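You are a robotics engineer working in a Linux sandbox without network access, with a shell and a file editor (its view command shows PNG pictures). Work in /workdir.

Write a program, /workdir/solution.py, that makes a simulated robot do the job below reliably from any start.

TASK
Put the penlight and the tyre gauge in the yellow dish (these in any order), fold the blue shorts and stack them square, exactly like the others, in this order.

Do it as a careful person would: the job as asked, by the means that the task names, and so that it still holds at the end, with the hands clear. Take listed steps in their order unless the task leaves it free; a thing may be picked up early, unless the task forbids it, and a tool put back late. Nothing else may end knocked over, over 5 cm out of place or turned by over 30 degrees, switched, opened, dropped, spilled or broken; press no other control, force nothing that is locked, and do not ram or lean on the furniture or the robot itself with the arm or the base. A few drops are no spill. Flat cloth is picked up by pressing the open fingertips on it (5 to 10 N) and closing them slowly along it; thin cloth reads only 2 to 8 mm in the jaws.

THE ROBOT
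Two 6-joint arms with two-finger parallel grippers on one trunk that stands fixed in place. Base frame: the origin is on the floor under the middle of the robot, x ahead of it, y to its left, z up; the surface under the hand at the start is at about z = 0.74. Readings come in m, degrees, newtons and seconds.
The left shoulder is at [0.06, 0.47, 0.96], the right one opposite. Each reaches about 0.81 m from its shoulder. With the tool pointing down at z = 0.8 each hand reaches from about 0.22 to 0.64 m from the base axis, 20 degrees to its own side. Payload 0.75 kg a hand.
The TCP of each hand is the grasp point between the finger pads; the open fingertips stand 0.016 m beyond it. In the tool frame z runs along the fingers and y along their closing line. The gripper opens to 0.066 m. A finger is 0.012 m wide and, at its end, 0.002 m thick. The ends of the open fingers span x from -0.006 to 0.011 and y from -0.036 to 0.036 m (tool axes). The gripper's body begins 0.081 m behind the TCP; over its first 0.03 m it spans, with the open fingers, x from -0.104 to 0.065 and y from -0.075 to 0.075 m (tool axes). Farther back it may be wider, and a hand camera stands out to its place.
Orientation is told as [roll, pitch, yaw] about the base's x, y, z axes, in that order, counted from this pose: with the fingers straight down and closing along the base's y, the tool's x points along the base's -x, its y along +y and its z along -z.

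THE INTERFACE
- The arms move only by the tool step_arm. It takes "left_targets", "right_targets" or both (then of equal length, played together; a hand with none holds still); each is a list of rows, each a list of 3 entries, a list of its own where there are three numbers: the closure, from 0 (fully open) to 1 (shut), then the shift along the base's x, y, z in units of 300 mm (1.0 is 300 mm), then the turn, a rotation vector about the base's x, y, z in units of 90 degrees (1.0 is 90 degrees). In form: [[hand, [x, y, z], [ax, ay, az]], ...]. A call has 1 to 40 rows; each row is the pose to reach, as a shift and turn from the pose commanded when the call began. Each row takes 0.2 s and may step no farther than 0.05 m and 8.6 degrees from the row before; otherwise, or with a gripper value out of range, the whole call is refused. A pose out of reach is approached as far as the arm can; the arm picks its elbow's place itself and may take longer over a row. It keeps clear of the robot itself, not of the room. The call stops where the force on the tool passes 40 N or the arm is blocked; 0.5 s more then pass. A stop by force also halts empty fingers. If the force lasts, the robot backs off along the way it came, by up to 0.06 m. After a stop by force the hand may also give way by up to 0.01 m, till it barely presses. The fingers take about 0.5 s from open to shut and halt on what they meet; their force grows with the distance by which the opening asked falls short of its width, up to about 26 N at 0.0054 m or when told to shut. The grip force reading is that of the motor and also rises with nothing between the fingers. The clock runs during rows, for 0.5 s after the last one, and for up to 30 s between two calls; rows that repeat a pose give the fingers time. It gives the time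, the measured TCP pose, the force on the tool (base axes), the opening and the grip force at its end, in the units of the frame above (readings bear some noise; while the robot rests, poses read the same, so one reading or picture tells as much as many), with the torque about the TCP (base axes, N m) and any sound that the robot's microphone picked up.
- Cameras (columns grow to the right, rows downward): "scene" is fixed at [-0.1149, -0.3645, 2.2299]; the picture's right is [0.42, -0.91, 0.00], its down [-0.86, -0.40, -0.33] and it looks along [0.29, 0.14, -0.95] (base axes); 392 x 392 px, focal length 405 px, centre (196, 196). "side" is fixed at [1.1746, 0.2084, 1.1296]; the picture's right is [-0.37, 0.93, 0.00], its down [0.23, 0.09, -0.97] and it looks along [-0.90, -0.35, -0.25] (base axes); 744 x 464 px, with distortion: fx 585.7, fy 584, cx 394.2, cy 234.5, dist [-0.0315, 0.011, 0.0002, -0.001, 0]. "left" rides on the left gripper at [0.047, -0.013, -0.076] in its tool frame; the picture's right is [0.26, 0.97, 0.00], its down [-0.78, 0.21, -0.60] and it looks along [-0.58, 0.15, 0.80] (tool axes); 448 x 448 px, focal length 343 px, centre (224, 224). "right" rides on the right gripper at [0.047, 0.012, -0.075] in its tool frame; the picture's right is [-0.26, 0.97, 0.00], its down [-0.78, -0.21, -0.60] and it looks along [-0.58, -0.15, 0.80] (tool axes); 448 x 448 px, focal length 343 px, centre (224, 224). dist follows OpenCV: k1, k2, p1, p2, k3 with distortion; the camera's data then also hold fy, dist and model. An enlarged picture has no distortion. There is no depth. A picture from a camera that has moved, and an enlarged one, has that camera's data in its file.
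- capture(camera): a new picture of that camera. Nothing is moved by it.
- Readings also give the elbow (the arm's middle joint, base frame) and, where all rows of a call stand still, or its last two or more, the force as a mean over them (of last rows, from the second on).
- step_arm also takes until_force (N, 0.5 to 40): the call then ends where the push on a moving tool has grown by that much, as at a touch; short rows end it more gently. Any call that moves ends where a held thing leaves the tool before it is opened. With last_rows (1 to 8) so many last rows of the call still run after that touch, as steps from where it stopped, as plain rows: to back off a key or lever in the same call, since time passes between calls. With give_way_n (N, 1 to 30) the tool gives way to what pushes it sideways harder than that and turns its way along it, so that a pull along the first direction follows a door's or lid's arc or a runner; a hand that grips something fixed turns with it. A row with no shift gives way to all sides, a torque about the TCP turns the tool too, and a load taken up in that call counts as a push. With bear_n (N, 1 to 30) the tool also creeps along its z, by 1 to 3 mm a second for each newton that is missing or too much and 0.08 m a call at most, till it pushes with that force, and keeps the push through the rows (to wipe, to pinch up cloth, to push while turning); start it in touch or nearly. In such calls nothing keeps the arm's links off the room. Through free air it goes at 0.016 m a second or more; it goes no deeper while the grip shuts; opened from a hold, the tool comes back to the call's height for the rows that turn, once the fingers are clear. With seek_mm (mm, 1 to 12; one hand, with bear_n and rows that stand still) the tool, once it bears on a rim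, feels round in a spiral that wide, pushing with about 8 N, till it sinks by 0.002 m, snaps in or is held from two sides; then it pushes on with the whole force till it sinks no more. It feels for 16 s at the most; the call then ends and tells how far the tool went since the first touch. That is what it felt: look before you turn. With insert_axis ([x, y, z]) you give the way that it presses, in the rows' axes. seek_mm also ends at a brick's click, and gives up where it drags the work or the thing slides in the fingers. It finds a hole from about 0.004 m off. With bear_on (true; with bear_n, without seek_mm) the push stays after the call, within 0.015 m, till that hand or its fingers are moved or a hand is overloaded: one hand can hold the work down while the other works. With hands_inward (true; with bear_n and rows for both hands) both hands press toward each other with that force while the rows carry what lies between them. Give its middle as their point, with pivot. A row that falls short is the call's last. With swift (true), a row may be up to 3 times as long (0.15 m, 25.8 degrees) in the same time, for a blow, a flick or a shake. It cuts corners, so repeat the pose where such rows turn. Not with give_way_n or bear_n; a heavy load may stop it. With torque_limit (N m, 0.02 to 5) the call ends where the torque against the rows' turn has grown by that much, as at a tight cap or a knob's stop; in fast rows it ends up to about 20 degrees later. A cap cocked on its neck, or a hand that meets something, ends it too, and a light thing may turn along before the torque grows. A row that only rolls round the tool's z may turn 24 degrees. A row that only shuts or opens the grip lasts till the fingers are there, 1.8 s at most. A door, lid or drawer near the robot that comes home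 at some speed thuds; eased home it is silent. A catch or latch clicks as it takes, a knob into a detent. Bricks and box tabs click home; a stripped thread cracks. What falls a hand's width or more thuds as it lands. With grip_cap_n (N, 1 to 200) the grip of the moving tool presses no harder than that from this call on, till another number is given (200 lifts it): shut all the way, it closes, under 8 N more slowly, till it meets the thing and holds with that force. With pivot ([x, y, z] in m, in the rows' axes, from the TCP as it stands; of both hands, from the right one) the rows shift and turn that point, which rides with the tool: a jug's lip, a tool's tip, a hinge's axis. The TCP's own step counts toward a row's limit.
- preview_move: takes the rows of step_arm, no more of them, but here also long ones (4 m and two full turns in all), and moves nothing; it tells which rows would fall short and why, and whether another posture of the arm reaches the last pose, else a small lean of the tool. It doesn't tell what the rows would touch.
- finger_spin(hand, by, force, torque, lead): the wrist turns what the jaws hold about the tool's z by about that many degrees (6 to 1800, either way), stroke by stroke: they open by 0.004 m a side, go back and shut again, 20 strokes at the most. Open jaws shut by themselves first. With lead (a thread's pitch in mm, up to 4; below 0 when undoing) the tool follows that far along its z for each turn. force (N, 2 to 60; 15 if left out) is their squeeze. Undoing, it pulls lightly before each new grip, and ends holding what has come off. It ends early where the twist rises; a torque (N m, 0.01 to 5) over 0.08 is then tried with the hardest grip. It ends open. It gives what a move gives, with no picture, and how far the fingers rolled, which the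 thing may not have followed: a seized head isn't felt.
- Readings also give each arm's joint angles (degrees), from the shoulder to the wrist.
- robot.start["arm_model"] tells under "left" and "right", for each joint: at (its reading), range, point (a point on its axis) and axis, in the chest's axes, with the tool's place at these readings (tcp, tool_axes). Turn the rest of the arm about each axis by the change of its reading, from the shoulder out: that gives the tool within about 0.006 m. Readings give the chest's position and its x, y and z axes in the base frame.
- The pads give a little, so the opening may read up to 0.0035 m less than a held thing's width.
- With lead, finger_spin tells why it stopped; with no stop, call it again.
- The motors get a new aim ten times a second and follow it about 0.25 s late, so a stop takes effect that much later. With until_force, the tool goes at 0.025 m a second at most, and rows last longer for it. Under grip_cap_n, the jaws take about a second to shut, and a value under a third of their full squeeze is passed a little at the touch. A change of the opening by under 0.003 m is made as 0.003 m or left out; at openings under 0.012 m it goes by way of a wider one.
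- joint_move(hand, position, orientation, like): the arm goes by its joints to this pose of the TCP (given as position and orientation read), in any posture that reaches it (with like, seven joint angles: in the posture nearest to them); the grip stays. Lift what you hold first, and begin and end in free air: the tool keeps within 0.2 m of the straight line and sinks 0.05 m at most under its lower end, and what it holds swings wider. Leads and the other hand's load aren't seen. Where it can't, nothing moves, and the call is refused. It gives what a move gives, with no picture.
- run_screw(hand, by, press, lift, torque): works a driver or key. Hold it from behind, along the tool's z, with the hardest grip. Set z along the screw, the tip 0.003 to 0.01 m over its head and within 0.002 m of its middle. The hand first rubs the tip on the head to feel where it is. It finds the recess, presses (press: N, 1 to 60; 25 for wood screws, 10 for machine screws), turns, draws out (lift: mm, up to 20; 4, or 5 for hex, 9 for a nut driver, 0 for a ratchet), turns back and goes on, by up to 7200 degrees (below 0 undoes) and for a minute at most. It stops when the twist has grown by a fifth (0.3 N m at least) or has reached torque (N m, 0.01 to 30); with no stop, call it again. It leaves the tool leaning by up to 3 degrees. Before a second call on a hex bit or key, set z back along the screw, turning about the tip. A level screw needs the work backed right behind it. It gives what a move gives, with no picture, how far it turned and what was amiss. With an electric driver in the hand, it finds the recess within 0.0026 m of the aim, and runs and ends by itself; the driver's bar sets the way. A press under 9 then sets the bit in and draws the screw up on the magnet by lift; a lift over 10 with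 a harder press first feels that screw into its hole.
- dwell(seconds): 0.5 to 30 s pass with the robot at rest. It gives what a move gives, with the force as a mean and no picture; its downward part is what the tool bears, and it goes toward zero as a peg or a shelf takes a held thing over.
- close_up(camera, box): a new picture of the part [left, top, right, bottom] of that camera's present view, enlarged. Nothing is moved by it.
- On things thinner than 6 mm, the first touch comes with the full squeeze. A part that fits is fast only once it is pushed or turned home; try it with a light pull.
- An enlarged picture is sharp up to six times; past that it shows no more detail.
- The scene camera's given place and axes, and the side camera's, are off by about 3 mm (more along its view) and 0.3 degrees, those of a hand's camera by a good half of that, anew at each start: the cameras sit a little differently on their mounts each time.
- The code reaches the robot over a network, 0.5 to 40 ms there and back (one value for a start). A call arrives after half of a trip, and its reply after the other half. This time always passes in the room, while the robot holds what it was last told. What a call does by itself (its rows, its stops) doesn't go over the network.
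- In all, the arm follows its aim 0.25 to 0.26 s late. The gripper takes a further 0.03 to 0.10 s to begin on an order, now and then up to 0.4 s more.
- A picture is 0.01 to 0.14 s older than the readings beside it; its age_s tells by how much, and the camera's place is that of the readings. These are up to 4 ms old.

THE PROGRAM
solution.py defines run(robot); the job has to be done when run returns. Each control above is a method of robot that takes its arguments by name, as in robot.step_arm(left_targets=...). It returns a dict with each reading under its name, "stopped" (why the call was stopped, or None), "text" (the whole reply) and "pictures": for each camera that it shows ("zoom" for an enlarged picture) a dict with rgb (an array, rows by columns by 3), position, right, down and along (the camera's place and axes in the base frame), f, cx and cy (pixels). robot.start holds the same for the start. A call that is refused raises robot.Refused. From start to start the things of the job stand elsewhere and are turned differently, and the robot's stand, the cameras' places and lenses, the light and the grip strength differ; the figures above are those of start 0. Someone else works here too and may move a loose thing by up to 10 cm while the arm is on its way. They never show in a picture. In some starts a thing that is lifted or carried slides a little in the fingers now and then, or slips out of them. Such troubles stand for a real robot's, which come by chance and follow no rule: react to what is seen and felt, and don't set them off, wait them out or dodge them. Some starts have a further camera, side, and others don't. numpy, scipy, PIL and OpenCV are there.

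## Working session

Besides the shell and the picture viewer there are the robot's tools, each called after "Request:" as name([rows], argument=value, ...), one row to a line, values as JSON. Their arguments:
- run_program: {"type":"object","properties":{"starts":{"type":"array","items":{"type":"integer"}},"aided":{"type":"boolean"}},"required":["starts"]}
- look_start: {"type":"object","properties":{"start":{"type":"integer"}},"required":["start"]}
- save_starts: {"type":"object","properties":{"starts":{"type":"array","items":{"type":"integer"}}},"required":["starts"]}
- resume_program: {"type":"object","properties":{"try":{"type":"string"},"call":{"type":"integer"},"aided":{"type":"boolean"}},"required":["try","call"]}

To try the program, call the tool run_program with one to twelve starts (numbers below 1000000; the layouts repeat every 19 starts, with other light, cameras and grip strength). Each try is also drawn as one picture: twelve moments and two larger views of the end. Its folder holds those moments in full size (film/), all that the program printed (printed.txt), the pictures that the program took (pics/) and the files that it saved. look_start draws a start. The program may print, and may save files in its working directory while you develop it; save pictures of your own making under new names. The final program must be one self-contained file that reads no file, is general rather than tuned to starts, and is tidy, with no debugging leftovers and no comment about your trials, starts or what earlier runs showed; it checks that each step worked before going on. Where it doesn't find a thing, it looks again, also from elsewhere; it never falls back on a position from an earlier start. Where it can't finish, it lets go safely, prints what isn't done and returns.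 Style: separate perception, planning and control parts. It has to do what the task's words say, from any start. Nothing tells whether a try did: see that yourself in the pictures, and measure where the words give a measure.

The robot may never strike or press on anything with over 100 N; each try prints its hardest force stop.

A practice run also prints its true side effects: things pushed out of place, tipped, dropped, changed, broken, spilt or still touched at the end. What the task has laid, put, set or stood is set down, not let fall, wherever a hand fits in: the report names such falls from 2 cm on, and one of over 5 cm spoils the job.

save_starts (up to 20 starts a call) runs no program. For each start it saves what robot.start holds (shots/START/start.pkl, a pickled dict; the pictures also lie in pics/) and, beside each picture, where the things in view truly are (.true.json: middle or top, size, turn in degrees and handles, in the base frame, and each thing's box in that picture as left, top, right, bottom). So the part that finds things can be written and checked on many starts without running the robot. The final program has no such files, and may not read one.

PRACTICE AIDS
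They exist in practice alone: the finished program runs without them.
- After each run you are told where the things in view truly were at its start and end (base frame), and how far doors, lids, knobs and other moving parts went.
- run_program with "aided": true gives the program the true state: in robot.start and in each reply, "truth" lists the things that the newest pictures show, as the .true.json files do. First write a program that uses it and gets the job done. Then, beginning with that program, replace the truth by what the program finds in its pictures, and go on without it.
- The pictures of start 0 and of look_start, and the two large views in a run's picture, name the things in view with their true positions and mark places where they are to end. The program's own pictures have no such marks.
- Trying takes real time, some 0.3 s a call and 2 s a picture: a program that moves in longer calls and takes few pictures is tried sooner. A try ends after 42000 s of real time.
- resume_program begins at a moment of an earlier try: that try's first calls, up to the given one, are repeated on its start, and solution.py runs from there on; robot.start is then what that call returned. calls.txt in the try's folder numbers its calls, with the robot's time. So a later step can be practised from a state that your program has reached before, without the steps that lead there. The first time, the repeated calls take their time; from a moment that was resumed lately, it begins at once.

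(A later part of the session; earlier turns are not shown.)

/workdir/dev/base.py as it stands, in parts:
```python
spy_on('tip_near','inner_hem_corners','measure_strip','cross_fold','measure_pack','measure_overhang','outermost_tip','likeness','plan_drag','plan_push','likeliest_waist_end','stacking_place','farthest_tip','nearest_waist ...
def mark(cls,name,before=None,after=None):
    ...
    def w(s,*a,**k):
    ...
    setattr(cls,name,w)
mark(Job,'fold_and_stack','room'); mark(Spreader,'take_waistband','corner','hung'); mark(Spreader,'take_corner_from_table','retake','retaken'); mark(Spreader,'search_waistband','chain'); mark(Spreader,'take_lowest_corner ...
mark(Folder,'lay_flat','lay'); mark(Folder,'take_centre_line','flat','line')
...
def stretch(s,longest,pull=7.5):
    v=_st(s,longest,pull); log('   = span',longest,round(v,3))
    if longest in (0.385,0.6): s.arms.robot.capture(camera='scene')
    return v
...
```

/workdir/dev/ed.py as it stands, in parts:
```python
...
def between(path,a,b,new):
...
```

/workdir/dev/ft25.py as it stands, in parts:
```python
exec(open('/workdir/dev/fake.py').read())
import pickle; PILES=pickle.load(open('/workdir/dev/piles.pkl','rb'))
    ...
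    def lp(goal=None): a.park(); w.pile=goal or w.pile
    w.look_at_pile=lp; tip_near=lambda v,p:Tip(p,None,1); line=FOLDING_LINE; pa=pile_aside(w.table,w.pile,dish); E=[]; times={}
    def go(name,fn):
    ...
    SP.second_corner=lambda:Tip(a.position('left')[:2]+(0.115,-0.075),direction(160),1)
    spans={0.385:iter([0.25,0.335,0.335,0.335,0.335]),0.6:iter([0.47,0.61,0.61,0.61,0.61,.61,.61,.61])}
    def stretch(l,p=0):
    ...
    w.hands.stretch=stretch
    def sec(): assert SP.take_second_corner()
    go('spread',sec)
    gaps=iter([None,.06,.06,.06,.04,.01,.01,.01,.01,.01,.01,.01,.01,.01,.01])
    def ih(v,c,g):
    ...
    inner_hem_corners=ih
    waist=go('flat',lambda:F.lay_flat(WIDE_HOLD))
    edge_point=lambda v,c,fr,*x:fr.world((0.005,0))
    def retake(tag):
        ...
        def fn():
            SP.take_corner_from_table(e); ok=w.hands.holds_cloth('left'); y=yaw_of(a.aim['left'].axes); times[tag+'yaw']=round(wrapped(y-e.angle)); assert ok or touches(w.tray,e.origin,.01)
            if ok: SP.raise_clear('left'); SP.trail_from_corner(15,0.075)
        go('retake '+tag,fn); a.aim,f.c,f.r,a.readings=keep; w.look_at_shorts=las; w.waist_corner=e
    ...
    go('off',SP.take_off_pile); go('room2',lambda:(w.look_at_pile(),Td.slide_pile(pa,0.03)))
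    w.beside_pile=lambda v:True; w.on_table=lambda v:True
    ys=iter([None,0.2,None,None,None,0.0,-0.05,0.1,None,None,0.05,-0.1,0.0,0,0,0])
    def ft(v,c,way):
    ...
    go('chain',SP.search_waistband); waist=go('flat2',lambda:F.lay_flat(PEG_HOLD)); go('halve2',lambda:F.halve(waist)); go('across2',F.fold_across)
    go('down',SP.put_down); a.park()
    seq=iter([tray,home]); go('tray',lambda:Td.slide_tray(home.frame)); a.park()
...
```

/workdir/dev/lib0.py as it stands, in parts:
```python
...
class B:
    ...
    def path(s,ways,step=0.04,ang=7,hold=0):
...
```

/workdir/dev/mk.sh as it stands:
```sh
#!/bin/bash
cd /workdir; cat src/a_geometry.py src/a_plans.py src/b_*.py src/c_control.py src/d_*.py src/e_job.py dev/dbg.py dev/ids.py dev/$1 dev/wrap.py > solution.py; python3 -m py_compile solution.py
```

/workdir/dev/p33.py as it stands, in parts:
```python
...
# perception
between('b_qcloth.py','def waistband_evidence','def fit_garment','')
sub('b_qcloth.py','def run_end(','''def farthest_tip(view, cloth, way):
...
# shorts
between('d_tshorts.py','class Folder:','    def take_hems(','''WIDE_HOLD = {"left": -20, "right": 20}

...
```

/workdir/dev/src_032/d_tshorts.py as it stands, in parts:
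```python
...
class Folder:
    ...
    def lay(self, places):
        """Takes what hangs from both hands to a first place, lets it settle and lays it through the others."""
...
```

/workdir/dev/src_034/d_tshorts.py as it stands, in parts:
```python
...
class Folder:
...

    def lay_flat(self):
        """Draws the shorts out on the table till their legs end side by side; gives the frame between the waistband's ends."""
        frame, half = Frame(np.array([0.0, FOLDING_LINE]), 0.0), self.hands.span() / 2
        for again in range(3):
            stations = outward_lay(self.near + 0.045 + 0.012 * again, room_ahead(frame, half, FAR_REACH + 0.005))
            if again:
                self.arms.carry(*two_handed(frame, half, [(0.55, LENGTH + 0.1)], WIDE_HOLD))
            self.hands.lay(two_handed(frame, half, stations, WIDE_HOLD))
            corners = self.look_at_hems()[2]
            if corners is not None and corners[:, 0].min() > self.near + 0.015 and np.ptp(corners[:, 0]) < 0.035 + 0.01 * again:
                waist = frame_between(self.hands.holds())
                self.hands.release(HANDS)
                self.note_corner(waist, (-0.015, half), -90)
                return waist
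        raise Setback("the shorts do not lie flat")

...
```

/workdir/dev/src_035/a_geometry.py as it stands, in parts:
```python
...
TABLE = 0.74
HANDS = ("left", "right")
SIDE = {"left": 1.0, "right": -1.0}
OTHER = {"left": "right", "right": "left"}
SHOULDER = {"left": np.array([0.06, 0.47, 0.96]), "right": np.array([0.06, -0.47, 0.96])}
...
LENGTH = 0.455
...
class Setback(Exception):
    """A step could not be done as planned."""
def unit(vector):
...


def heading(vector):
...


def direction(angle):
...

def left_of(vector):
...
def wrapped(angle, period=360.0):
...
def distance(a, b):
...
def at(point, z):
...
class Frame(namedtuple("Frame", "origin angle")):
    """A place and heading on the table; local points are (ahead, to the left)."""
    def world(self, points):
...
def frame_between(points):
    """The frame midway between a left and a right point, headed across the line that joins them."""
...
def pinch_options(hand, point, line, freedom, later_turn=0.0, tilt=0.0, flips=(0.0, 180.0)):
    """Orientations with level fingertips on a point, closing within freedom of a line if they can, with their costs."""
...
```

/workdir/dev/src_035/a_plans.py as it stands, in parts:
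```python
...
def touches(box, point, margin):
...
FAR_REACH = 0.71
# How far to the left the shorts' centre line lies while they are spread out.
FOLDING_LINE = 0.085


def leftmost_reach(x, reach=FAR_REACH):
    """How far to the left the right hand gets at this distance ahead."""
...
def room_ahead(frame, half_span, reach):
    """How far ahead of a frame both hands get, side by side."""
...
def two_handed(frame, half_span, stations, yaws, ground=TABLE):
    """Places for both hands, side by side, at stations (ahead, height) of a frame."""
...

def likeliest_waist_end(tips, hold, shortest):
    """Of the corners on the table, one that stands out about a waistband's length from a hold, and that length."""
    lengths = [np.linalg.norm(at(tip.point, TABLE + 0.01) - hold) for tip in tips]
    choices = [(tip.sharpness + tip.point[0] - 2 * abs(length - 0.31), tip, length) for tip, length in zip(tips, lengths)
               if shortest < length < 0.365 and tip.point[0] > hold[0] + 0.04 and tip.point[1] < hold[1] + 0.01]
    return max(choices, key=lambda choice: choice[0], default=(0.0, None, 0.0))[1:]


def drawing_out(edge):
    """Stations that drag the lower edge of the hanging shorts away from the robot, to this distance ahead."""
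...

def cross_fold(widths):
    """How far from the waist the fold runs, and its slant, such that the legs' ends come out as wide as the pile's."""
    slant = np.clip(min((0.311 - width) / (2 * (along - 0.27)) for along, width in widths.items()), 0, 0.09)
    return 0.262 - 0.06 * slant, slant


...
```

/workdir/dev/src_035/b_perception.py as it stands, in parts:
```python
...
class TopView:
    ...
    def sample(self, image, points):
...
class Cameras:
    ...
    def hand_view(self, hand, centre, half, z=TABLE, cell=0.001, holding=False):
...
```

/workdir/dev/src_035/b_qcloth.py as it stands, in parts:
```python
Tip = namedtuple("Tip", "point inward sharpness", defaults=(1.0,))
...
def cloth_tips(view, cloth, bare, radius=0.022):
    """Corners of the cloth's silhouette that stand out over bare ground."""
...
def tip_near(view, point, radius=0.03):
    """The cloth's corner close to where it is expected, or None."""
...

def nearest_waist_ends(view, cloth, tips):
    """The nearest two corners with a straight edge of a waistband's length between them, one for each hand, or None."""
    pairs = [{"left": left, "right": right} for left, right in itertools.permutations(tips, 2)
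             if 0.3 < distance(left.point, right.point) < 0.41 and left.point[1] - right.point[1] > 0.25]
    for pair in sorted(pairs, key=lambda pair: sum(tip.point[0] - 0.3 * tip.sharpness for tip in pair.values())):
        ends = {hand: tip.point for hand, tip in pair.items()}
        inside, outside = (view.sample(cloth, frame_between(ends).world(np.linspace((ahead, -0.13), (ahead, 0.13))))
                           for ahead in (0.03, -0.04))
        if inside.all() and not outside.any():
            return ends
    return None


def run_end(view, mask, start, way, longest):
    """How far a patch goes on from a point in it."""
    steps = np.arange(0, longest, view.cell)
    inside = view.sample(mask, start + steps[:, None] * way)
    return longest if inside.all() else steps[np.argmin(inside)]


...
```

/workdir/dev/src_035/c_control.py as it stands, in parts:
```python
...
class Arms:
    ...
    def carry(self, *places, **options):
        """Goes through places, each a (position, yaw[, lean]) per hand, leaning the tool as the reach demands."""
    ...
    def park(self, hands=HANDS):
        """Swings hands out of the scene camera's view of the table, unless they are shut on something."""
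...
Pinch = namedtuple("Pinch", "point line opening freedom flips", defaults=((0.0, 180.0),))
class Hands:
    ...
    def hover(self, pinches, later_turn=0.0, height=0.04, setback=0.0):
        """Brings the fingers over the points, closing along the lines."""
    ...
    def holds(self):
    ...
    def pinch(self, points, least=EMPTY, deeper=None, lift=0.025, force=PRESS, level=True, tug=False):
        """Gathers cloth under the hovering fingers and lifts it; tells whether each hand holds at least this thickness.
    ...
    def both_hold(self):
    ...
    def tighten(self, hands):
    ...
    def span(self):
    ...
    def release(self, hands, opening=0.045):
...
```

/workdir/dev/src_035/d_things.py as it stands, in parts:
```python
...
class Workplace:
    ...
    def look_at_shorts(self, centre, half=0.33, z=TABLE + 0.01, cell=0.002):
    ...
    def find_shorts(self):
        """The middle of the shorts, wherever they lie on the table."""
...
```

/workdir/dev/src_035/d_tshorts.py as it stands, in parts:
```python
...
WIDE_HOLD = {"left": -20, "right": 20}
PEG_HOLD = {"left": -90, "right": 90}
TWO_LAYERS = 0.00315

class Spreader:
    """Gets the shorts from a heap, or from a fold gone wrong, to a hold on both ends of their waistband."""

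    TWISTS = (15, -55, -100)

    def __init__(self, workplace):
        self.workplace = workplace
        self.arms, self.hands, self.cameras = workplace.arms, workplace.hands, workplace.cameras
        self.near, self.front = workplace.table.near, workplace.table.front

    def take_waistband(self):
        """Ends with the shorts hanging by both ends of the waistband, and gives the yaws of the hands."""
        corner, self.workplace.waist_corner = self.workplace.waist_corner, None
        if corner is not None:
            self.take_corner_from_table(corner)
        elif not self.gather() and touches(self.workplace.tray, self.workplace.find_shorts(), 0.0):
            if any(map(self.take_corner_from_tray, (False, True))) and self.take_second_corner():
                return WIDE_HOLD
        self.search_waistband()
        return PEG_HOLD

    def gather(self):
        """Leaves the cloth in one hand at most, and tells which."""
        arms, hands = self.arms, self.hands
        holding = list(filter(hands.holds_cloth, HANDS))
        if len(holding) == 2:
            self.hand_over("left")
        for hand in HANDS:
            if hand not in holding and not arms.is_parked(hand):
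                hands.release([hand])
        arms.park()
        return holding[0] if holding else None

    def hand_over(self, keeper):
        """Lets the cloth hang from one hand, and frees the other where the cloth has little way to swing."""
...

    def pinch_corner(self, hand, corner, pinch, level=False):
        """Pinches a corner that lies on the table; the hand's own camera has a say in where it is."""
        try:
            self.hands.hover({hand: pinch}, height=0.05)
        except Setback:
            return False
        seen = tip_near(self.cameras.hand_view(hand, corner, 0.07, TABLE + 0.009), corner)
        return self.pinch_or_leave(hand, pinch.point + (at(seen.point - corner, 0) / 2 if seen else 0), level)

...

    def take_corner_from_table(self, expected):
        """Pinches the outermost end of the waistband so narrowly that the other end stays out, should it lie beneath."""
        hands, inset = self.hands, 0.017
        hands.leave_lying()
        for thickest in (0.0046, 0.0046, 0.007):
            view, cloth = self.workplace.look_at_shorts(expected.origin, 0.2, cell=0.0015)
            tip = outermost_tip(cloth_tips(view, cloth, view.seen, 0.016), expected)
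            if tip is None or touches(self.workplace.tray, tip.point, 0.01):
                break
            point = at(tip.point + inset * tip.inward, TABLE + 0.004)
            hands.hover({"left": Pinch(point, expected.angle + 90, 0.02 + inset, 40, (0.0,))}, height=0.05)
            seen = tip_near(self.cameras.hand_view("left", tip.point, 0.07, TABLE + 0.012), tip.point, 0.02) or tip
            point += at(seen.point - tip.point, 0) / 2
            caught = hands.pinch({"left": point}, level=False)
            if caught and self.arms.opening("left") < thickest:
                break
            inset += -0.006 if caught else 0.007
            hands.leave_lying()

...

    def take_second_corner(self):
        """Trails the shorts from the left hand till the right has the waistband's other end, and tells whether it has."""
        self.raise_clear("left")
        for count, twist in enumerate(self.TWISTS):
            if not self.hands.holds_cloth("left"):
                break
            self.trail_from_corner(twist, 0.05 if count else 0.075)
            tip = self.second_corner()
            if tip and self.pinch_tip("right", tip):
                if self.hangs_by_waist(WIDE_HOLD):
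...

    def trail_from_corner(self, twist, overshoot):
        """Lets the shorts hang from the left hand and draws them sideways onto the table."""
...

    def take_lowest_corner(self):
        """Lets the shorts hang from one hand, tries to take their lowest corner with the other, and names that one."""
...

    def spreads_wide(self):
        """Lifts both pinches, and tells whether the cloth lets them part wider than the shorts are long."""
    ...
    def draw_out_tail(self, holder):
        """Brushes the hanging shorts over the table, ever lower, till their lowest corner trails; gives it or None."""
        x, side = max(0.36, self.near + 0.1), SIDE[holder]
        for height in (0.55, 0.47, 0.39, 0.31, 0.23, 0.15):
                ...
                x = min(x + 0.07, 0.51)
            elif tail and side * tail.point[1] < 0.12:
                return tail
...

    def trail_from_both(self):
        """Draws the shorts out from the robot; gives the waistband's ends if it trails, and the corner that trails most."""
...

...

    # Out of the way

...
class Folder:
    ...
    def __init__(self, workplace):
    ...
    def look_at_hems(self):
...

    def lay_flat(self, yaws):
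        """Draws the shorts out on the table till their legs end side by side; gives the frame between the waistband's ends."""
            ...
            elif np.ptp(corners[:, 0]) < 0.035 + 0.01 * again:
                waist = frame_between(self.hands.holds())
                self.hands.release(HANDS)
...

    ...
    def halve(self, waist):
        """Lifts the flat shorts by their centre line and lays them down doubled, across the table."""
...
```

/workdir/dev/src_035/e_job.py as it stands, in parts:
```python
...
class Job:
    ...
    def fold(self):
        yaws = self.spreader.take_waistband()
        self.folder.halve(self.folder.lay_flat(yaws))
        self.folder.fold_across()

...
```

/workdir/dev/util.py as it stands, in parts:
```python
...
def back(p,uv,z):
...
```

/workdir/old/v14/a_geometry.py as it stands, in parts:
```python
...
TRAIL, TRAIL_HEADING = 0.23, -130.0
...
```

View /workdir/view/a.png

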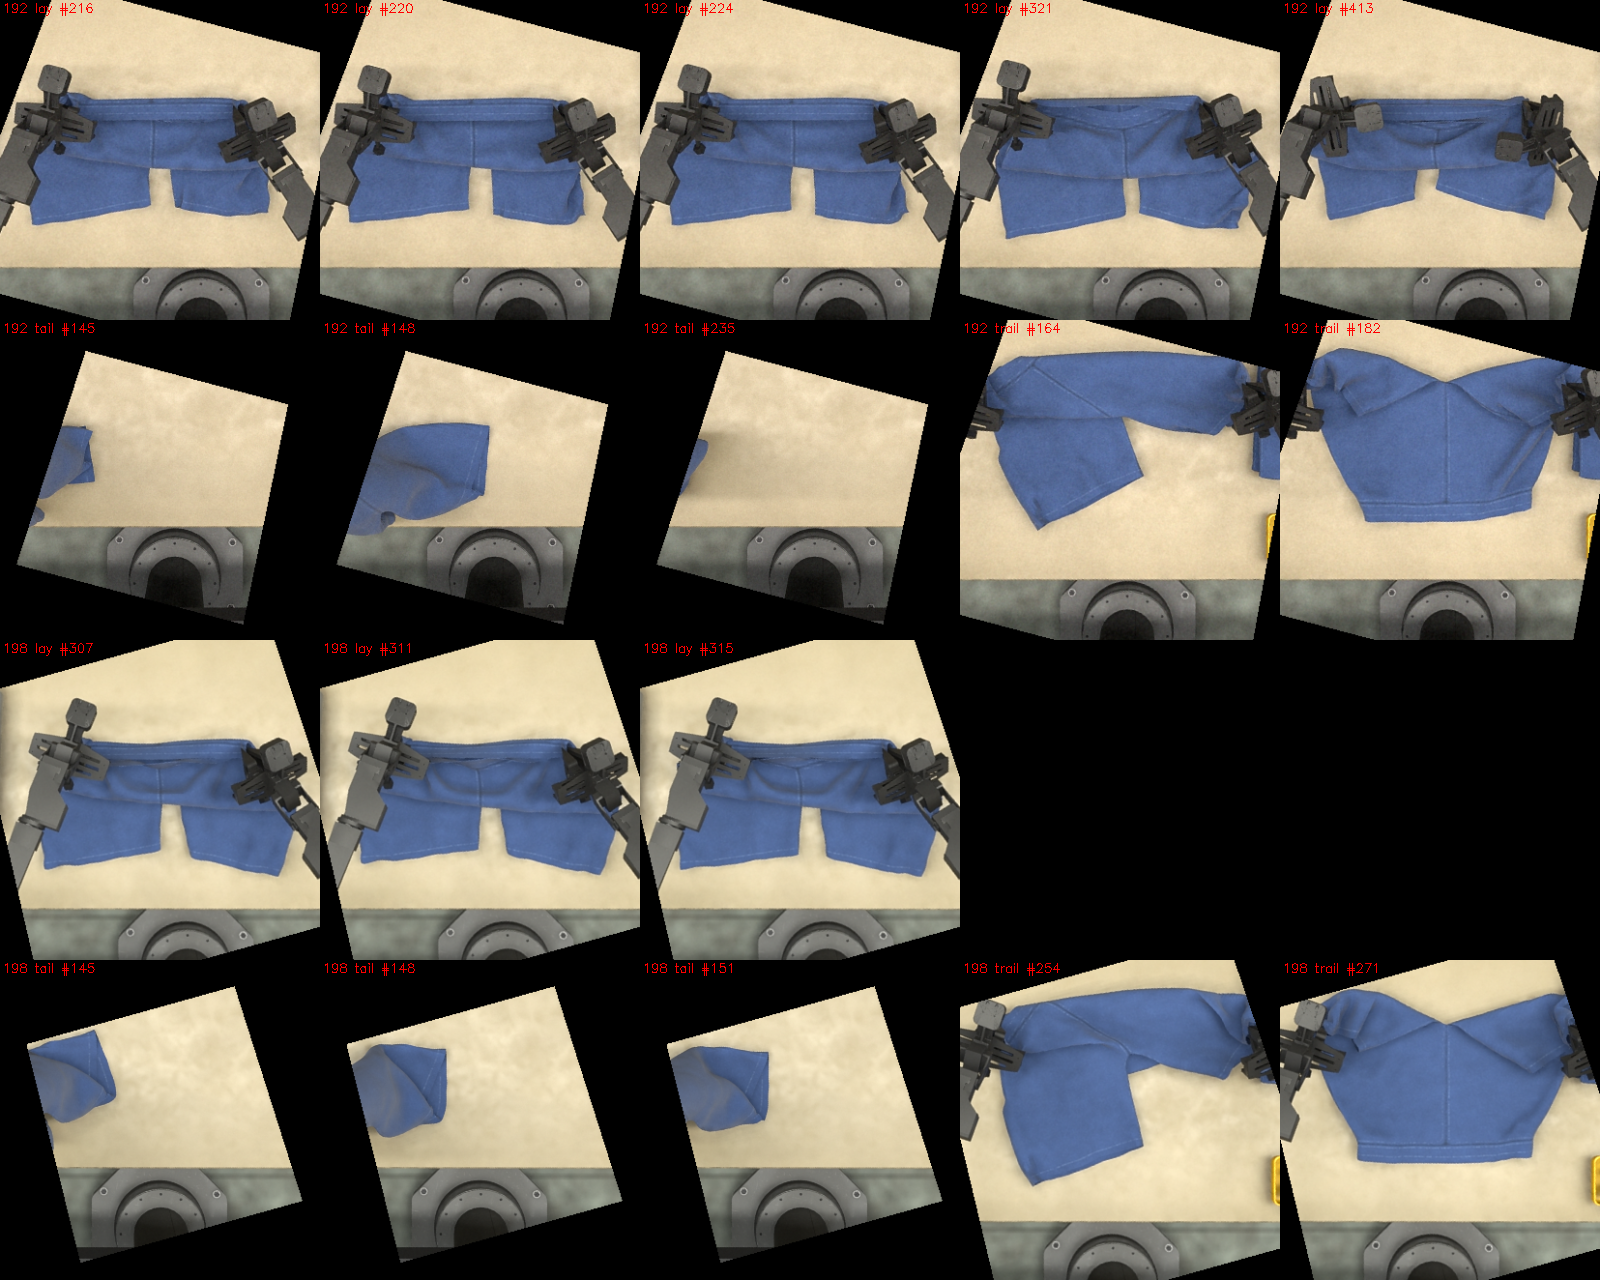

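```bash
cd /workdir; grep -hE "measure_strip|measure_pack|cross_fold" runs/035_start{190,191,193,194,197,199,202,205,207}/log.txt | cut -c1-120; for s in 190 191 192 193 194 195 197 198 199 202 205 207; do awk -v s=$s '/STAGE ends/{v=$3} /hangs_by_waist</{match($0,/o0\.[0-9]+/); a=substr($0,RSTART,RLENGTH); t=substr($0,RSTART+8); match(t,/o0\.[0-9]+/); b=substr(t,RSTART,RLENGTH)} /span 0.385/{printf "%s%s %s %s %s | ", s,v,$4,a,b} END{print ""}' runs/035_start$s/log.txt; done; python3 dev/stages.py 035_start197,035_start202,035_start205,035_start207 380 4 flat:zoom:0 halved:zoom:0 packed:zoom:0 trail:zoom:-1
```

```text
   = measure_strip (F([0.381 0.195] -125.9), 0.011)
   = measure_strip (F([0.265 0.232] -96.1), 0.013)
   = measure_strip (F([0.389 0.23 ] -122.6), 0.012)
   = measure_strip (F([0.429 0.23 ] -127.7), 0.015)
   = measure_strip (F([0.308 0.256] -99.9), 0.008)
   = cross_fold (0.259, 0.058)
#524 [806.5 rt6320] hover<take_cross_fold | l [0.289 0.004 0.822] e[ 1  0 10] F[-1  2  0] o0.0658 g0 y-13 t25 | r [ 0.48
#535 [826.6 rt6511] pinch<take_cross_fold | l [0.289 0.006 0.801] e[ -3   8 -18] F[ 0  0 -2] o0.008 g20 y-14 t24 | r [ 0
   = measure_pack (Box(F([0.429 0.197] 7.5) 0.280x0.319), 0.014)
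   = measure_strip (F([0.402 0.207] -125.6), 0.011)
   = measure_strip (F([0.27  0.254] -94.1), 0.007)
   = cross_fold (0.257, 0.090)
#385 [581.0 rt4586] hover<take_cross_fold | l [0.274 0.013 0.811] e[ 2  5 -1] F[-1  2  1] o0.066 g0 y-9 t19 | r [ 0.457 
#393 [593.9 rt4778] pinch<take_cross_fold | l [0.266 0.009 0.833] e[-4  3 -8] F[ 0  1 -3] o0.0019 g30 y-10 t20 | r [ 0.4
#401 [603.8 rt4981] pinch<take_cross_fold | l [ 0.281 -0.002  0.808] e[ -4   5 -11] F[ 1  1 -4] o0.0075 g27 y-10 t20
   = measure_pack (Box(F([0.4   0.221] 7.5) 0.295x0.281), 0.010)
   = measure_strip (F([0.318 0.266] -100.8), 0.008)
   = cross_fold (0.261, 0.019)
#558 [884.7 rt7156] hover<take_cross_fold | l [0.295 0.014 0.812] e[1 6 1] F[0 2 0] o0.066 g0 y-11 t27 | r [ 0.497 -0.03
#567 [899.1 rt7281] pinch<take_cross_fold | l [0.292 0.012 0.801] e[ -4   9 -22] F[ 0  1 -3] o0.0055 g17 y-13 t27 | r [ 
   = measure_pack (Box(F([0.442 0.184] 3.5) 0.281x0.333), 0.010)
   = measure_strip (F([0.263 0.249] -95.8), 0.006)
   = cross_fold (0.257, 0.090)
#422 [636.0 rt5067] hover<take_cross_fold | l [0.261 0.008 0.816] e[0 6 3] F[-1  3  1] o0.066 g0 y-26 t8 | r [ 0.448 -0.
#429 [648.9 rt5259] pinch<take_cross_fold | l [0.262 0.011 0.796] e[ -3  10 -22] F[ 1  0 -2] o0.0073 g26 y-26 t7 | r [ 0
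   = measure_pack (Box(F([0.373 0.21 ] 5.5) 0.258x0.306), 0.008)
190C 0.37 o0.003 o0.0076 | 190B 0.367 o0.0041 o0.0046 | 190A 0.368 o0.0044 o0.009 | 
191C 0.361 o0.0042 o0.0077 | 191B 0.353 o0.0048 o0.0042 | 191A 0.383 o0.0061 o0.0026 | 191A 0.332 o0.0086 o0.0032 | 
192C 0.344 o0.004 o0.0026 | 192B 0.359 o0.0033 o0.0033 | 192A 0.364 o0.0046 o0.003 | 
193C 0.367 o0.0056 o0.0061 | 193B 0.36 o0.0047 o0.0038 | 193A 0.373 o0.0049 o0.0029 | 
194A 0.371 o0.0028 o0.0047 | 194B 0.37 o0.0022 o0.004 | 194C 0.36 o0.0028 o0.0034 | 
195B 0.367 o0.0043 o0.0035 | 195C 0.317 o0.0027 o0.0029 | 195A 0.343 o0.0051 o0.0045 | 
197A 0.35 o0.0028 o0.0048 | 197B 0.408 o0.0039 o0.0 | 197B 0.362 o0.0046 o0.0029 | 197C 0.358 o0.0041 o0.0027 | 
198C 0.357 o0.0029 o0.0027 | 
199C 0.35 o0.0031 o0.0027 | 199B 0.37 o0.0046 o0.0029 | 199A 0.373 o0.0048 o0.0041 | 
202C 0.36 o0.0048 o0.0027 | 202B 0.364 o0.009 o0.0013 | 202A 0.351 o0.0046 o0.0029 | 
205C 0.357 o0.003 o0.0029 | 205B 0.364 o0.0042 o0.0027 | 205A 0.386 o0.0046 o0.002 | 205A 0.395 o0.0026 o0.0082 | 205A 0.369 o0.0049 o0.0042 | 
207B 0.354 o0.0043 o0.005 | 207C 0.367 o0.005 o0.0026 | 207A 0.37 o0.0096 o0.0063 | 
```

View /workdir/view/a.png

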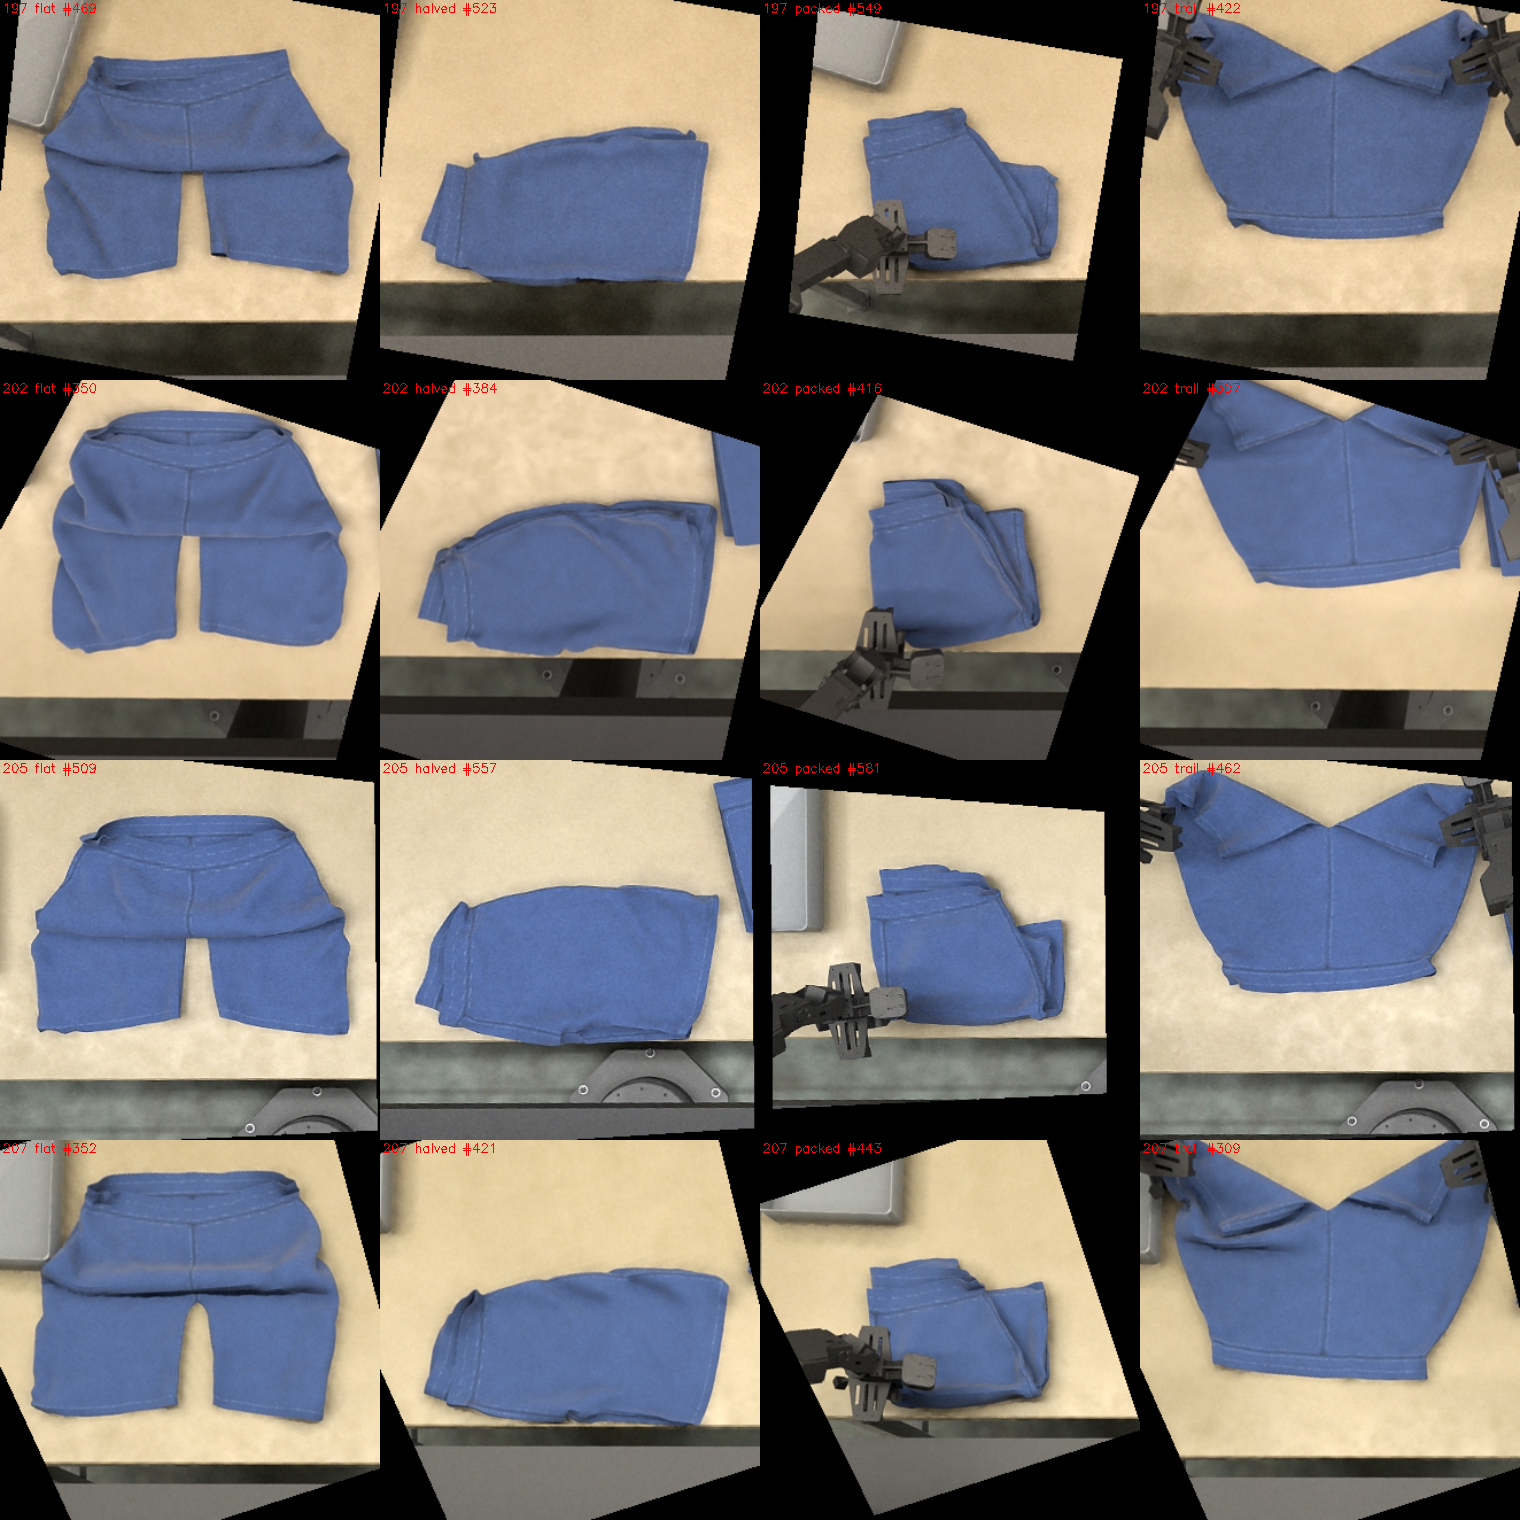

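```bash
cd /workdir; cat > /tmp/p3.py <<'E'
import sys; sys.path.insert(0,'/workdir/dev'); from ed import *
f='d_tshorts.py'
sub(f,'PEG_HOLD = {"left": -90, "right": 90}\n','')
between(f,'    TWISTS = ','    def gather(self)','''    def __init__(self, workplace):
        self.workplace = workplace
        self.arms, self.hands, self.cameras = workplace.arms, workplace.hands, workplace.cameras
        self.front = workplace.table.front

    def take_waistband(self):
        """Hands the shorts on by their farthest corners till they trail from both legs, and then takes the waistband."""
        hands, newest = self.hands, "left"
        self.take_first_corner()
        for _ in range(12):
            if not hands.both_hold():
                newest = self.take_lowest_corner()
                continue
            ends, tip = self.draw_out() if self.spreads_wide() else (None, None)
            if ends and self.take_waist_ends(self.draw_in()):
                return
            if tip and not ends:
                newest = "left" if tip.point[1] > 0 else "right"
                hands.release([newest])
                self.pinch_tip(newest, tip)
            elif hands.both_hold():
                self.hand_over(newest)
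        raise Setback("the waistband is not found")

''')
between(f,'    def pinch_corner(self','    def take_corner_from_table(self','''    def correction(self, hand, corner):
        """The say that a hovering hand's own camera has in where a corner lies."""
        seen = tip_near(self.cameras.hand_view(hand, corner, 0.07, TABLE + 0.01), corner)
        return at(seen.point - corner, 0) / 2 if seen else np.zeros(3)

    def pinch_tip(self, hand, tip):
        point = at(tip.point + 0.017 * tip.inward, TABLE + 0.004)
        try:
            self.hands.hover({hand: Pinch(point, heading(tip.inward) + 35 * SIDE[hand], 0.045, 40)}, height=0.05)
        except Setback:
            return False
        return self.pinch_or_leave(hand, point + self.correction(hand, tip.point))

    def pinch_or_leave(self, hand, point):
        if self.hands.pinch({hand: point}, level=False):
            return True
        self.hands.release([hand])
        self.arms.park([hand])
        return False

    # The first corner

    def take_first_corner(self):
        """Takes an end of the waistband with the left hand, if it is known where one lies."""
        corner, self.workplace.waist_corner = self.workplace.waist_corner, None
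        if corner is not None:
            self.take_corner_from_table(corner)
        elif not self.gather() and touches(self.workplace.tray, self.workplace.find_shorts(), 0.0):
            any(map(self.take_corner_from_tray, (False, True)))

''')
sub(f,'''            seen = tip_near(self.cameras.hand_view("left", tip.point, 0.07, TABLE + 0.012), tip.point, 0.02) or tip
            point += at(seen.point - tip.point, 0) / 2
            caught = hands.pinch({"left": point}, level=False)
''','''            caught = hands.pinch({"left": point + self.correction("left", tip.point)}, level=False)
''')
between(f,'    def take_second_corner(self','    def take_lowest_corner(self','''    # From corner to corner

''')
sub(f,'x, side = max(0.36, self.near + 0.1), SIDE[holder]','x, side = max(0.36, self.workplace.table.near + 0.1), SIDE[holder]')
sub(f,'elif tail and side * tail.point[1] < 0.12:','elif tail and side * tail.point[1] < 0.12 and distance(tail.point, SHOULDER[OTHER[holder]]) < 0.685:')
between(f,'    def trail_from_both(self','    # Out of the way','''    def look_at_trail(self, way):
        """The waistband's ends, if it trails this way along x, and the corner that trails most."""
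        view, cloth = self.workplace.look_at_shorts((0.5, TRAIL.origin[1]), cell=0.0015)
        tips = [tip for tip in cloth_tips(view, cloth, view.seen)
                if way * (tip.point[0] - 0.54) > -0.03 and tip.point[0] > self.front and abs(tip.point[1]) < 0.3]
        return trailing_waist_ends(view, cloth, tips, way), max(tips, key=lambda tip: way * tip.point[0], default=None)

    def draw_out(self):
        """Draws the shorts away from the robot with both hands, and tells what trails."""
        edge = self.front + 0.055
        stations = drawing_out(edge, LENGTH) + [(min(edge + 0.42, room_ahead(TRAIL, 0.25, FAR_REACH)), 0.04)]
        self.hands.lay(two_handed(TRAIL, 0.25, stations, WIDE_HOLD, TABLE + 0.02))
        return self.look_at_trail(-1)

    def draw_in(self):
        """Draws the shorts towards the robot by their legs, lets go and gives the waistband's ends or None."""
        self.hands.lay(two_handed(TRAIL, 0.25, DRAWING_IN, WIDE_HOLD))
        self.hands.release(HANDS)
        return self.look_at_trail(1)[0]

    def take_waist_ends(self, ends):
        """Pinches the waistband across both side seams and lifts it; tells whether it hangs taut between the hands."""
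        if ends is None:
            return False
        hands, angle = self.hands, frame_between(ends).angle
        inward = {hand: -SIDE[hand] * left_of(direction(angle)) for hand in HANDS}
        points = {hand: at(ends[hand] + 0.006 * inward[hand] - 0.02 * direction(angle), TABLE + 0.004) for hand in HANDS}
        hands.hover({hand: Pinch(points[hand], angle + 90, 0.04, 10) for hand in HANDS}, height=0.05)
        points = {hand: points[hand] + self.correction(hand, ends[hand]) for hand in HANDS}
        if not hands.pinch(points, 0.002, {hand: 0.008 * inward[hand] for hand in HANDS}) and not hands.both_hold():
            return False
        self.arms.carry({hand: ((0.46, 0.15 * SIDE[hand], TABLE + 0.56), WIDE_HOLD[hand]) for hand in HANDS})
        hands.tighten(HANDS)
        return 0.3 < hands.stretch(0.395) < 0.385 and hands.both_hold()

''')
between(f,'    def lay_flat(self','                waist = frame_between(self.hands.holds())','''    def lay_flat(self):
        """Draws the shorts out on the table till their legs end side by side; gives the frame between the waistband's ends."""
        frame, half = Frame(np.array([0.0, FOLDING_LINE]), 0.0), self.hands.span() / 2
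        hems, drop, room = self.near + 0.045, LENGTH, room_ahead(frame, half, FAR_REACH + 0.005)
        for again in range(3):
            if again:
                self.arms.carry(*two_handed(frame, half, [(0.55, LENGTH + 0.1)], WIDE_HOLD))
            self.hands.lay(two_handed(frame, half, outward_lay(hems, room, drop), WIDE_HOLD))
            corners = self.look_at_hems()[2]
            if corners is None or corners[:, 0].min() < self.near + 0.015:
                hems += 0.012
            elif corners[:, 0].mean() > 0.425:
                drop -= 0.025
            elif np.ptp(corners[:, 0]) < 0.035 + 0.01 * again:
''')
sub('e_job.py','''        yaws = self.spreader.take_waistband()
        self.folder.halve(self.folder.lay_flat(yaws))
''','''        self.spreader.take_waistband()
        self.folder.halve(self.folder.lay_flat())
''')
g='a_plans.py'
between(g,'def likeliest_waist_end(','def cross_fold(','''def drawing_out(edge, drop):
    """Stations that drag the lower edge of hanging cloth away from the robot, to this distance ahead."""
    start = max(edge - 0.08, 0.245)
    return [(start, drop + 0.07), (start + 0.01, drop - 0.01), (start + 0.12, drop - 0.055), (edge + drop - 0.18, 0.30)]


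# Stations that drag the waistband towards the robot till both hands reach it well, and fold the legs back.
DRAWING_IN = [(0.7, 0.53), (0.69, 0.455), (0.58, 0.415), (0.37, 0.32), (0.365, 0.19), (0.43, 0.055)]


def outward_lay(hems, waist, drop):
    """Stations that lay the shorts out between two distances ahead; what does not fit in between is laid in a pleat."""
    pleat = [(waist - 0.22, 0.21)] if waist - hems < drop - 0.045 else []
    return drawing_out(hems, drop) + pleat + [(waist - 0.035, 0.055), (waist, 0.035)]


''')
sub(g,'FOLDING_LINE = 0.085\n','FOLDING_LINE = 0.085\n# The line along which the shorts are trailed by their legs.\nTRAIL = Frame(np.array([0.0, 0.02]), 0.0)\n')
between('b_qcloth.py','def nearest_waist_ends(','def run_end(view','''def trailing_waist_ends(view, cloth, tips, way):
    """Two corners, one for each hand, with a straight edge of a waistband's length between them that faces this way along x."""
    pairs = [{"left": left, "right": right} for left, right in itertools.permutations(tips, 2)
             if 0.3 < distance(left.point, right.point) < 0.41 and left.point[1] - right.point[1] > 0.25]
    for pair in sorted(pairs, key=lambda pair: -sum(way * tip.point[0] + 0.3 * tip.sharpness for tip in pair.values())):
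        ends = {hand: tip.point for hand, tip in pair.items()}
        inside, outside = (view.sample(cloth, frame_between(ends).world(np.linspace((ahead, -0.13), (ahead, 0.13))))
                           for ahead in (-0.03 * way, 0.04 * way))
        if inside.all() and not outside.any():
            return ends
    return None


''')
E
python3 /tmp/p3.py
sed -i -e "s/mark(Spreader,'search_waistband','chain'); //" -e "s/mark(Spreader,'trail_from_both','trail')/mark(Spreader,'draw_out','trail'); mark(Spreader,'draw_in','drawin')/" -e "s/longest in (0.385,0.6)/longest in (0.395,)/" -e "s/,'likeliest_waist_end'//" -e "s/nearest_waist_ends/trailing_waist_ends/" dev/base.py
python3 - <<'E'
s=open('/workdir/dev/ft25.py').read()
s=s.replace("0.385:iter([0.25,","0.395:iter([0.36,")
s=s.replace("""    def sec(): assert SP.take_second_corner()
    go('spread',sec)
""","""    SP.take_first_corner=lambda:None
    w.beside_pile=lambda v:True; w.on_table=lambda v:True
    ys=iter([None,0.2,0.05,None,None,None,0.0,-0.05,0.1,None,None,0.05,-0.1,0.0,0,0,0])
    def ft(v,c,way):
        y=next(ys); return None if y is None else Tip(np.array([max(0.36,F.near+0.1),-way[1]*y]),-np.array(way),1.)
    farthest_tip=ft; sd=1 if i%2 else -1
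    E1={h:np.array([(0.57,0.61,0.65)[i%3]+0.02*SIDE[h]*sd,0.02*sd+0.02+0.18*SIDE[h]]) for h in HANDS}
    TL=iter([(None,Tip(np.array([F.front+0.12,0.2*sd]),unit((0.7,-0.7*sd)),.7)),(E1,None),(E1,None)]*3)
    def lat(way): a.park(); return next(TL)
    SP.look_at_trail=lat
    go('spread',SP.take_waistband)
""").replace("lambda:F.lay_flat(WIDE_HOLD)","F.lay_flat").replace("; SP.trail_from_corner(15,0.075)","")
i=s.index("    w.beside_pile=lambda v:True; w.on_table=lambda v:True\n    ys=iter([None,0.2,None"); j=s.index("    go('down'")
s=s[:i]+"    go('chain',SP.take_waistband)\n"+s[j:]
s=s.replace("tip_near=lambda v,p:Tip","tip_near=lambda v,p,r=0:Tip")
open('/workdir/dev/ft26.py','w').write(s)
E
dev/mk.sh base.py && time python3 dev/ft26.py 0 1 2 3 4 5 8 | cut -c1-200; grep -B1 BAD /tmp/fk/log.txt | cut -c1-220 | head -20;  awk '/===== 2$/,/===== 3$/' /tmp/fk/log.txt | awk '/STAGE drawin/,/STAGE hung/' | sed 's/e\[[^]]*\] F\[[^]]*\]//g' | cut -c1-170 | head -24
cat > /tmp/r.py <<'E'
exec(open('/workdir/dev/lib.py').read())
for y in (0.04,0.06,0.08,0.1):
    o=[]
    for x in np.arange(0.40,0.50,0.01):
        ax,c=pinch_options('right',at((x+0.018,y),TABLE+0.004),90,10,90); o.append('  - ' if not len(ax) else f"{wrapped(heading(ax[np.argmin(c)][:,1])-90,180):4.0f}")
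    print(y,*o)
E
python3 /tmp/r.py
```

```text
0 696 [ 0.24  0.47 -0.93  0.26] [] {'relay': array([ 0.33, -0.02]), 'flatyaw': 134, 'stripyaw': 0, 'packyaw': 0}
1 737 [ 0.19  0.82 -0.6   0.26] [] {'relay': array([ 0.28, -0.02]), 'flatyaw': 20, 'stripyaw': 0, 'packyaw': 0}
2 724 [ 0.33  0.77 -0.56  0.36] [] {'relay': array([ 0.42, -0.02]), 'flatyaw': 20, 'stripyaw': 0, 'packyaw': 0}
3 734 [ 0.18  0.6  -0.82  0.26] [] {'relay': array([ 0.28, -0.02]), 'flatyaw': 20, 'stripyaw': 0, 'packyaw': 0}
4 726 [ 0.28  0.71 -0.72  0.31] [] {'relay': array([ 0.37, -0.02]), 'flatyaw': 20, 'stripyaw': 0, 'packyaw': 0}
5 738 [ 0.18  0.72 -0.68  0.26] [] {'relay': array([ 0.28, -0.02]), 'flatyaw': 20, 'stripyaw': 0, 'packyaw': 0}
8 738 [ 0.34  0.76 -0.66  0.36] [] {'relay': array([ 0.43, -0.02]), 'flatyaw': 20, 'stripyaw': 0, 'packyaw': 5}
STAGE drawin
#79 [155.6 rt26] lay<draw_in | l [0.7  0.27 1.27]  o0.005 g25 y-20 t80 | r [ 0.7  -0.23  1.27]  o0.005 g25 y20 t85
#80 [160.7 rt26] lay<draw_in | l [0.43  0.27  0.795]  o0.005 g25 y-20 t0 | r [ 0.43  -0.23   0.795]  o0.005 g25 y20 t0
#81 [161.4 rt26] release<draw_in | l [0.43  0.27  0.795]  o0.045 g25 y-20 t0 | r [ 0.43  -0.23   0.795]  o0.045 g25 y20 t0
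#82 [162.3 rt26] withdraw<release | l [0.43  0.27  0.875]  o0.045 g25 y-20 t0 | r [ 0.43  -0.23   0.875]  o0.045 g25 y20 t0
#83 [166.4 rt26] park<lat | l [0.11 0.73 1.  ]  o0.045 g25 y45 t0 | r [ 0.11 -0.73  1.  ]  o0.045 g25 y-45 t0
STAGE ends
#84 [171.5 rt26] hover<take_waist_ends | l [0.604 0.171 0.809]  o0.04 g25 y6 t24 | r [ 0.641 -0.177  0.808]  o0.04 g25 y6 t32
#85 [173.0 rt26] press<pinch | l [0.604 0.171 0.749]  o0.04 g25 y6 t24 | r [ 0.641 -0.177  0.746]  o0.04 g25 y6 t32
#86 [174.7 rt26] _roll_level<press | l [0.604 0.17  0.749]  o0.04 g25 y5 t24 | r [ 0.641 -0.176  0.746]  o0.04 g25 y7 t32
#87 [176.4 rt26] _roll_level<press | l [0.604 0.17  0.749]  o0.04 g25 y5 t25 | r [ 0.641 -0.176  0.746]  o0.04 g25 y8 t32
#88 [178.1 rt26] _roll_level<press | l [0.605 0.169 0.749]  o0.04 g25 y5 t25 | r [ 0.641 -0.176  0.746]  o0.04 g25 y8 t33
#89 [178.8 rt26] shut<pinch | l [0.605 0.169 0.749]  o0.005 g25 y5 t25 | r [ 0.641 -0.176  0.746]  o0.005 g25 y8 t33
#90 [179.7 rt26] pinch<take_waist_ends | l [0.605 0.169 0.774]  o0.005 g25 y5 t25 | r [ 0.641 -0.176  0.771]  o0.005 g25 y8 t33
#91 [182.6 rt26] take_waist_ends<take_waistband | l [0.46 0.15 1.3 ]  o0.005 g25 y-20 t50 | r [ 0.46 -0.15  1.3 ]  o0.005 g25 y20 t50
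#92 [183.3 rt26] stretch<take_waist_ends | l [0.46 0.18 1.3 ]  o0.005 g25 y-20 t50 | r [ 0.46 -0.18  1.3 ]  o0.005 g25 y20 t50
STAGE ended True
STAGE hung 
STAGE drawin
#309 [661.7 rt34] lay<draw_in | l [0.7  0.27 1.27]  o0.005 g25 y-20 t80 | r [ 0.7  -0.23  1.27]  o0.005 g25 y20 t85
#310 [666.8 rt34] lay<draw_in | l [0.43  0.27  0.795]  o0.005 g25 y-20 t0 | r [ 0.43  -0.23   0.795]  o0.005 g25 y20 t0
#311 [667.5 rt34] release<draw_in | l [0.43  0.27  0.795]  o0.045 g25 y-20 t0 | r [ 0.43  -0.23   0.795]  o0.045 g25 y20 t0
#312 [668.4 rt34] withdraw<release | l [0.43  0.27  0.875]  o0.045 g25 y-20 t0 | r [ 0.43  -0.23   0.875]  o0.045 g25 y20 t0
#313 [672.5 rt34] park<lat | l [0.11 0.73 1.  ]  o0.045 g25 y45 t0 | r [ 0.11 -0.73  1.  ]  o0.045 g25 y-45 t0
0.04    5    5    5   10   10   10   10   10   15   20
0.06   10   10   10   10   10   20   20   20   25   25
0.08   20   20   20   20   25   25   25   30   -    - 
0.1   25   25   25   30   30   -    -    -    -    - 
real	1m21.847s
user	1m13.529s
sys	0m1.952s
```

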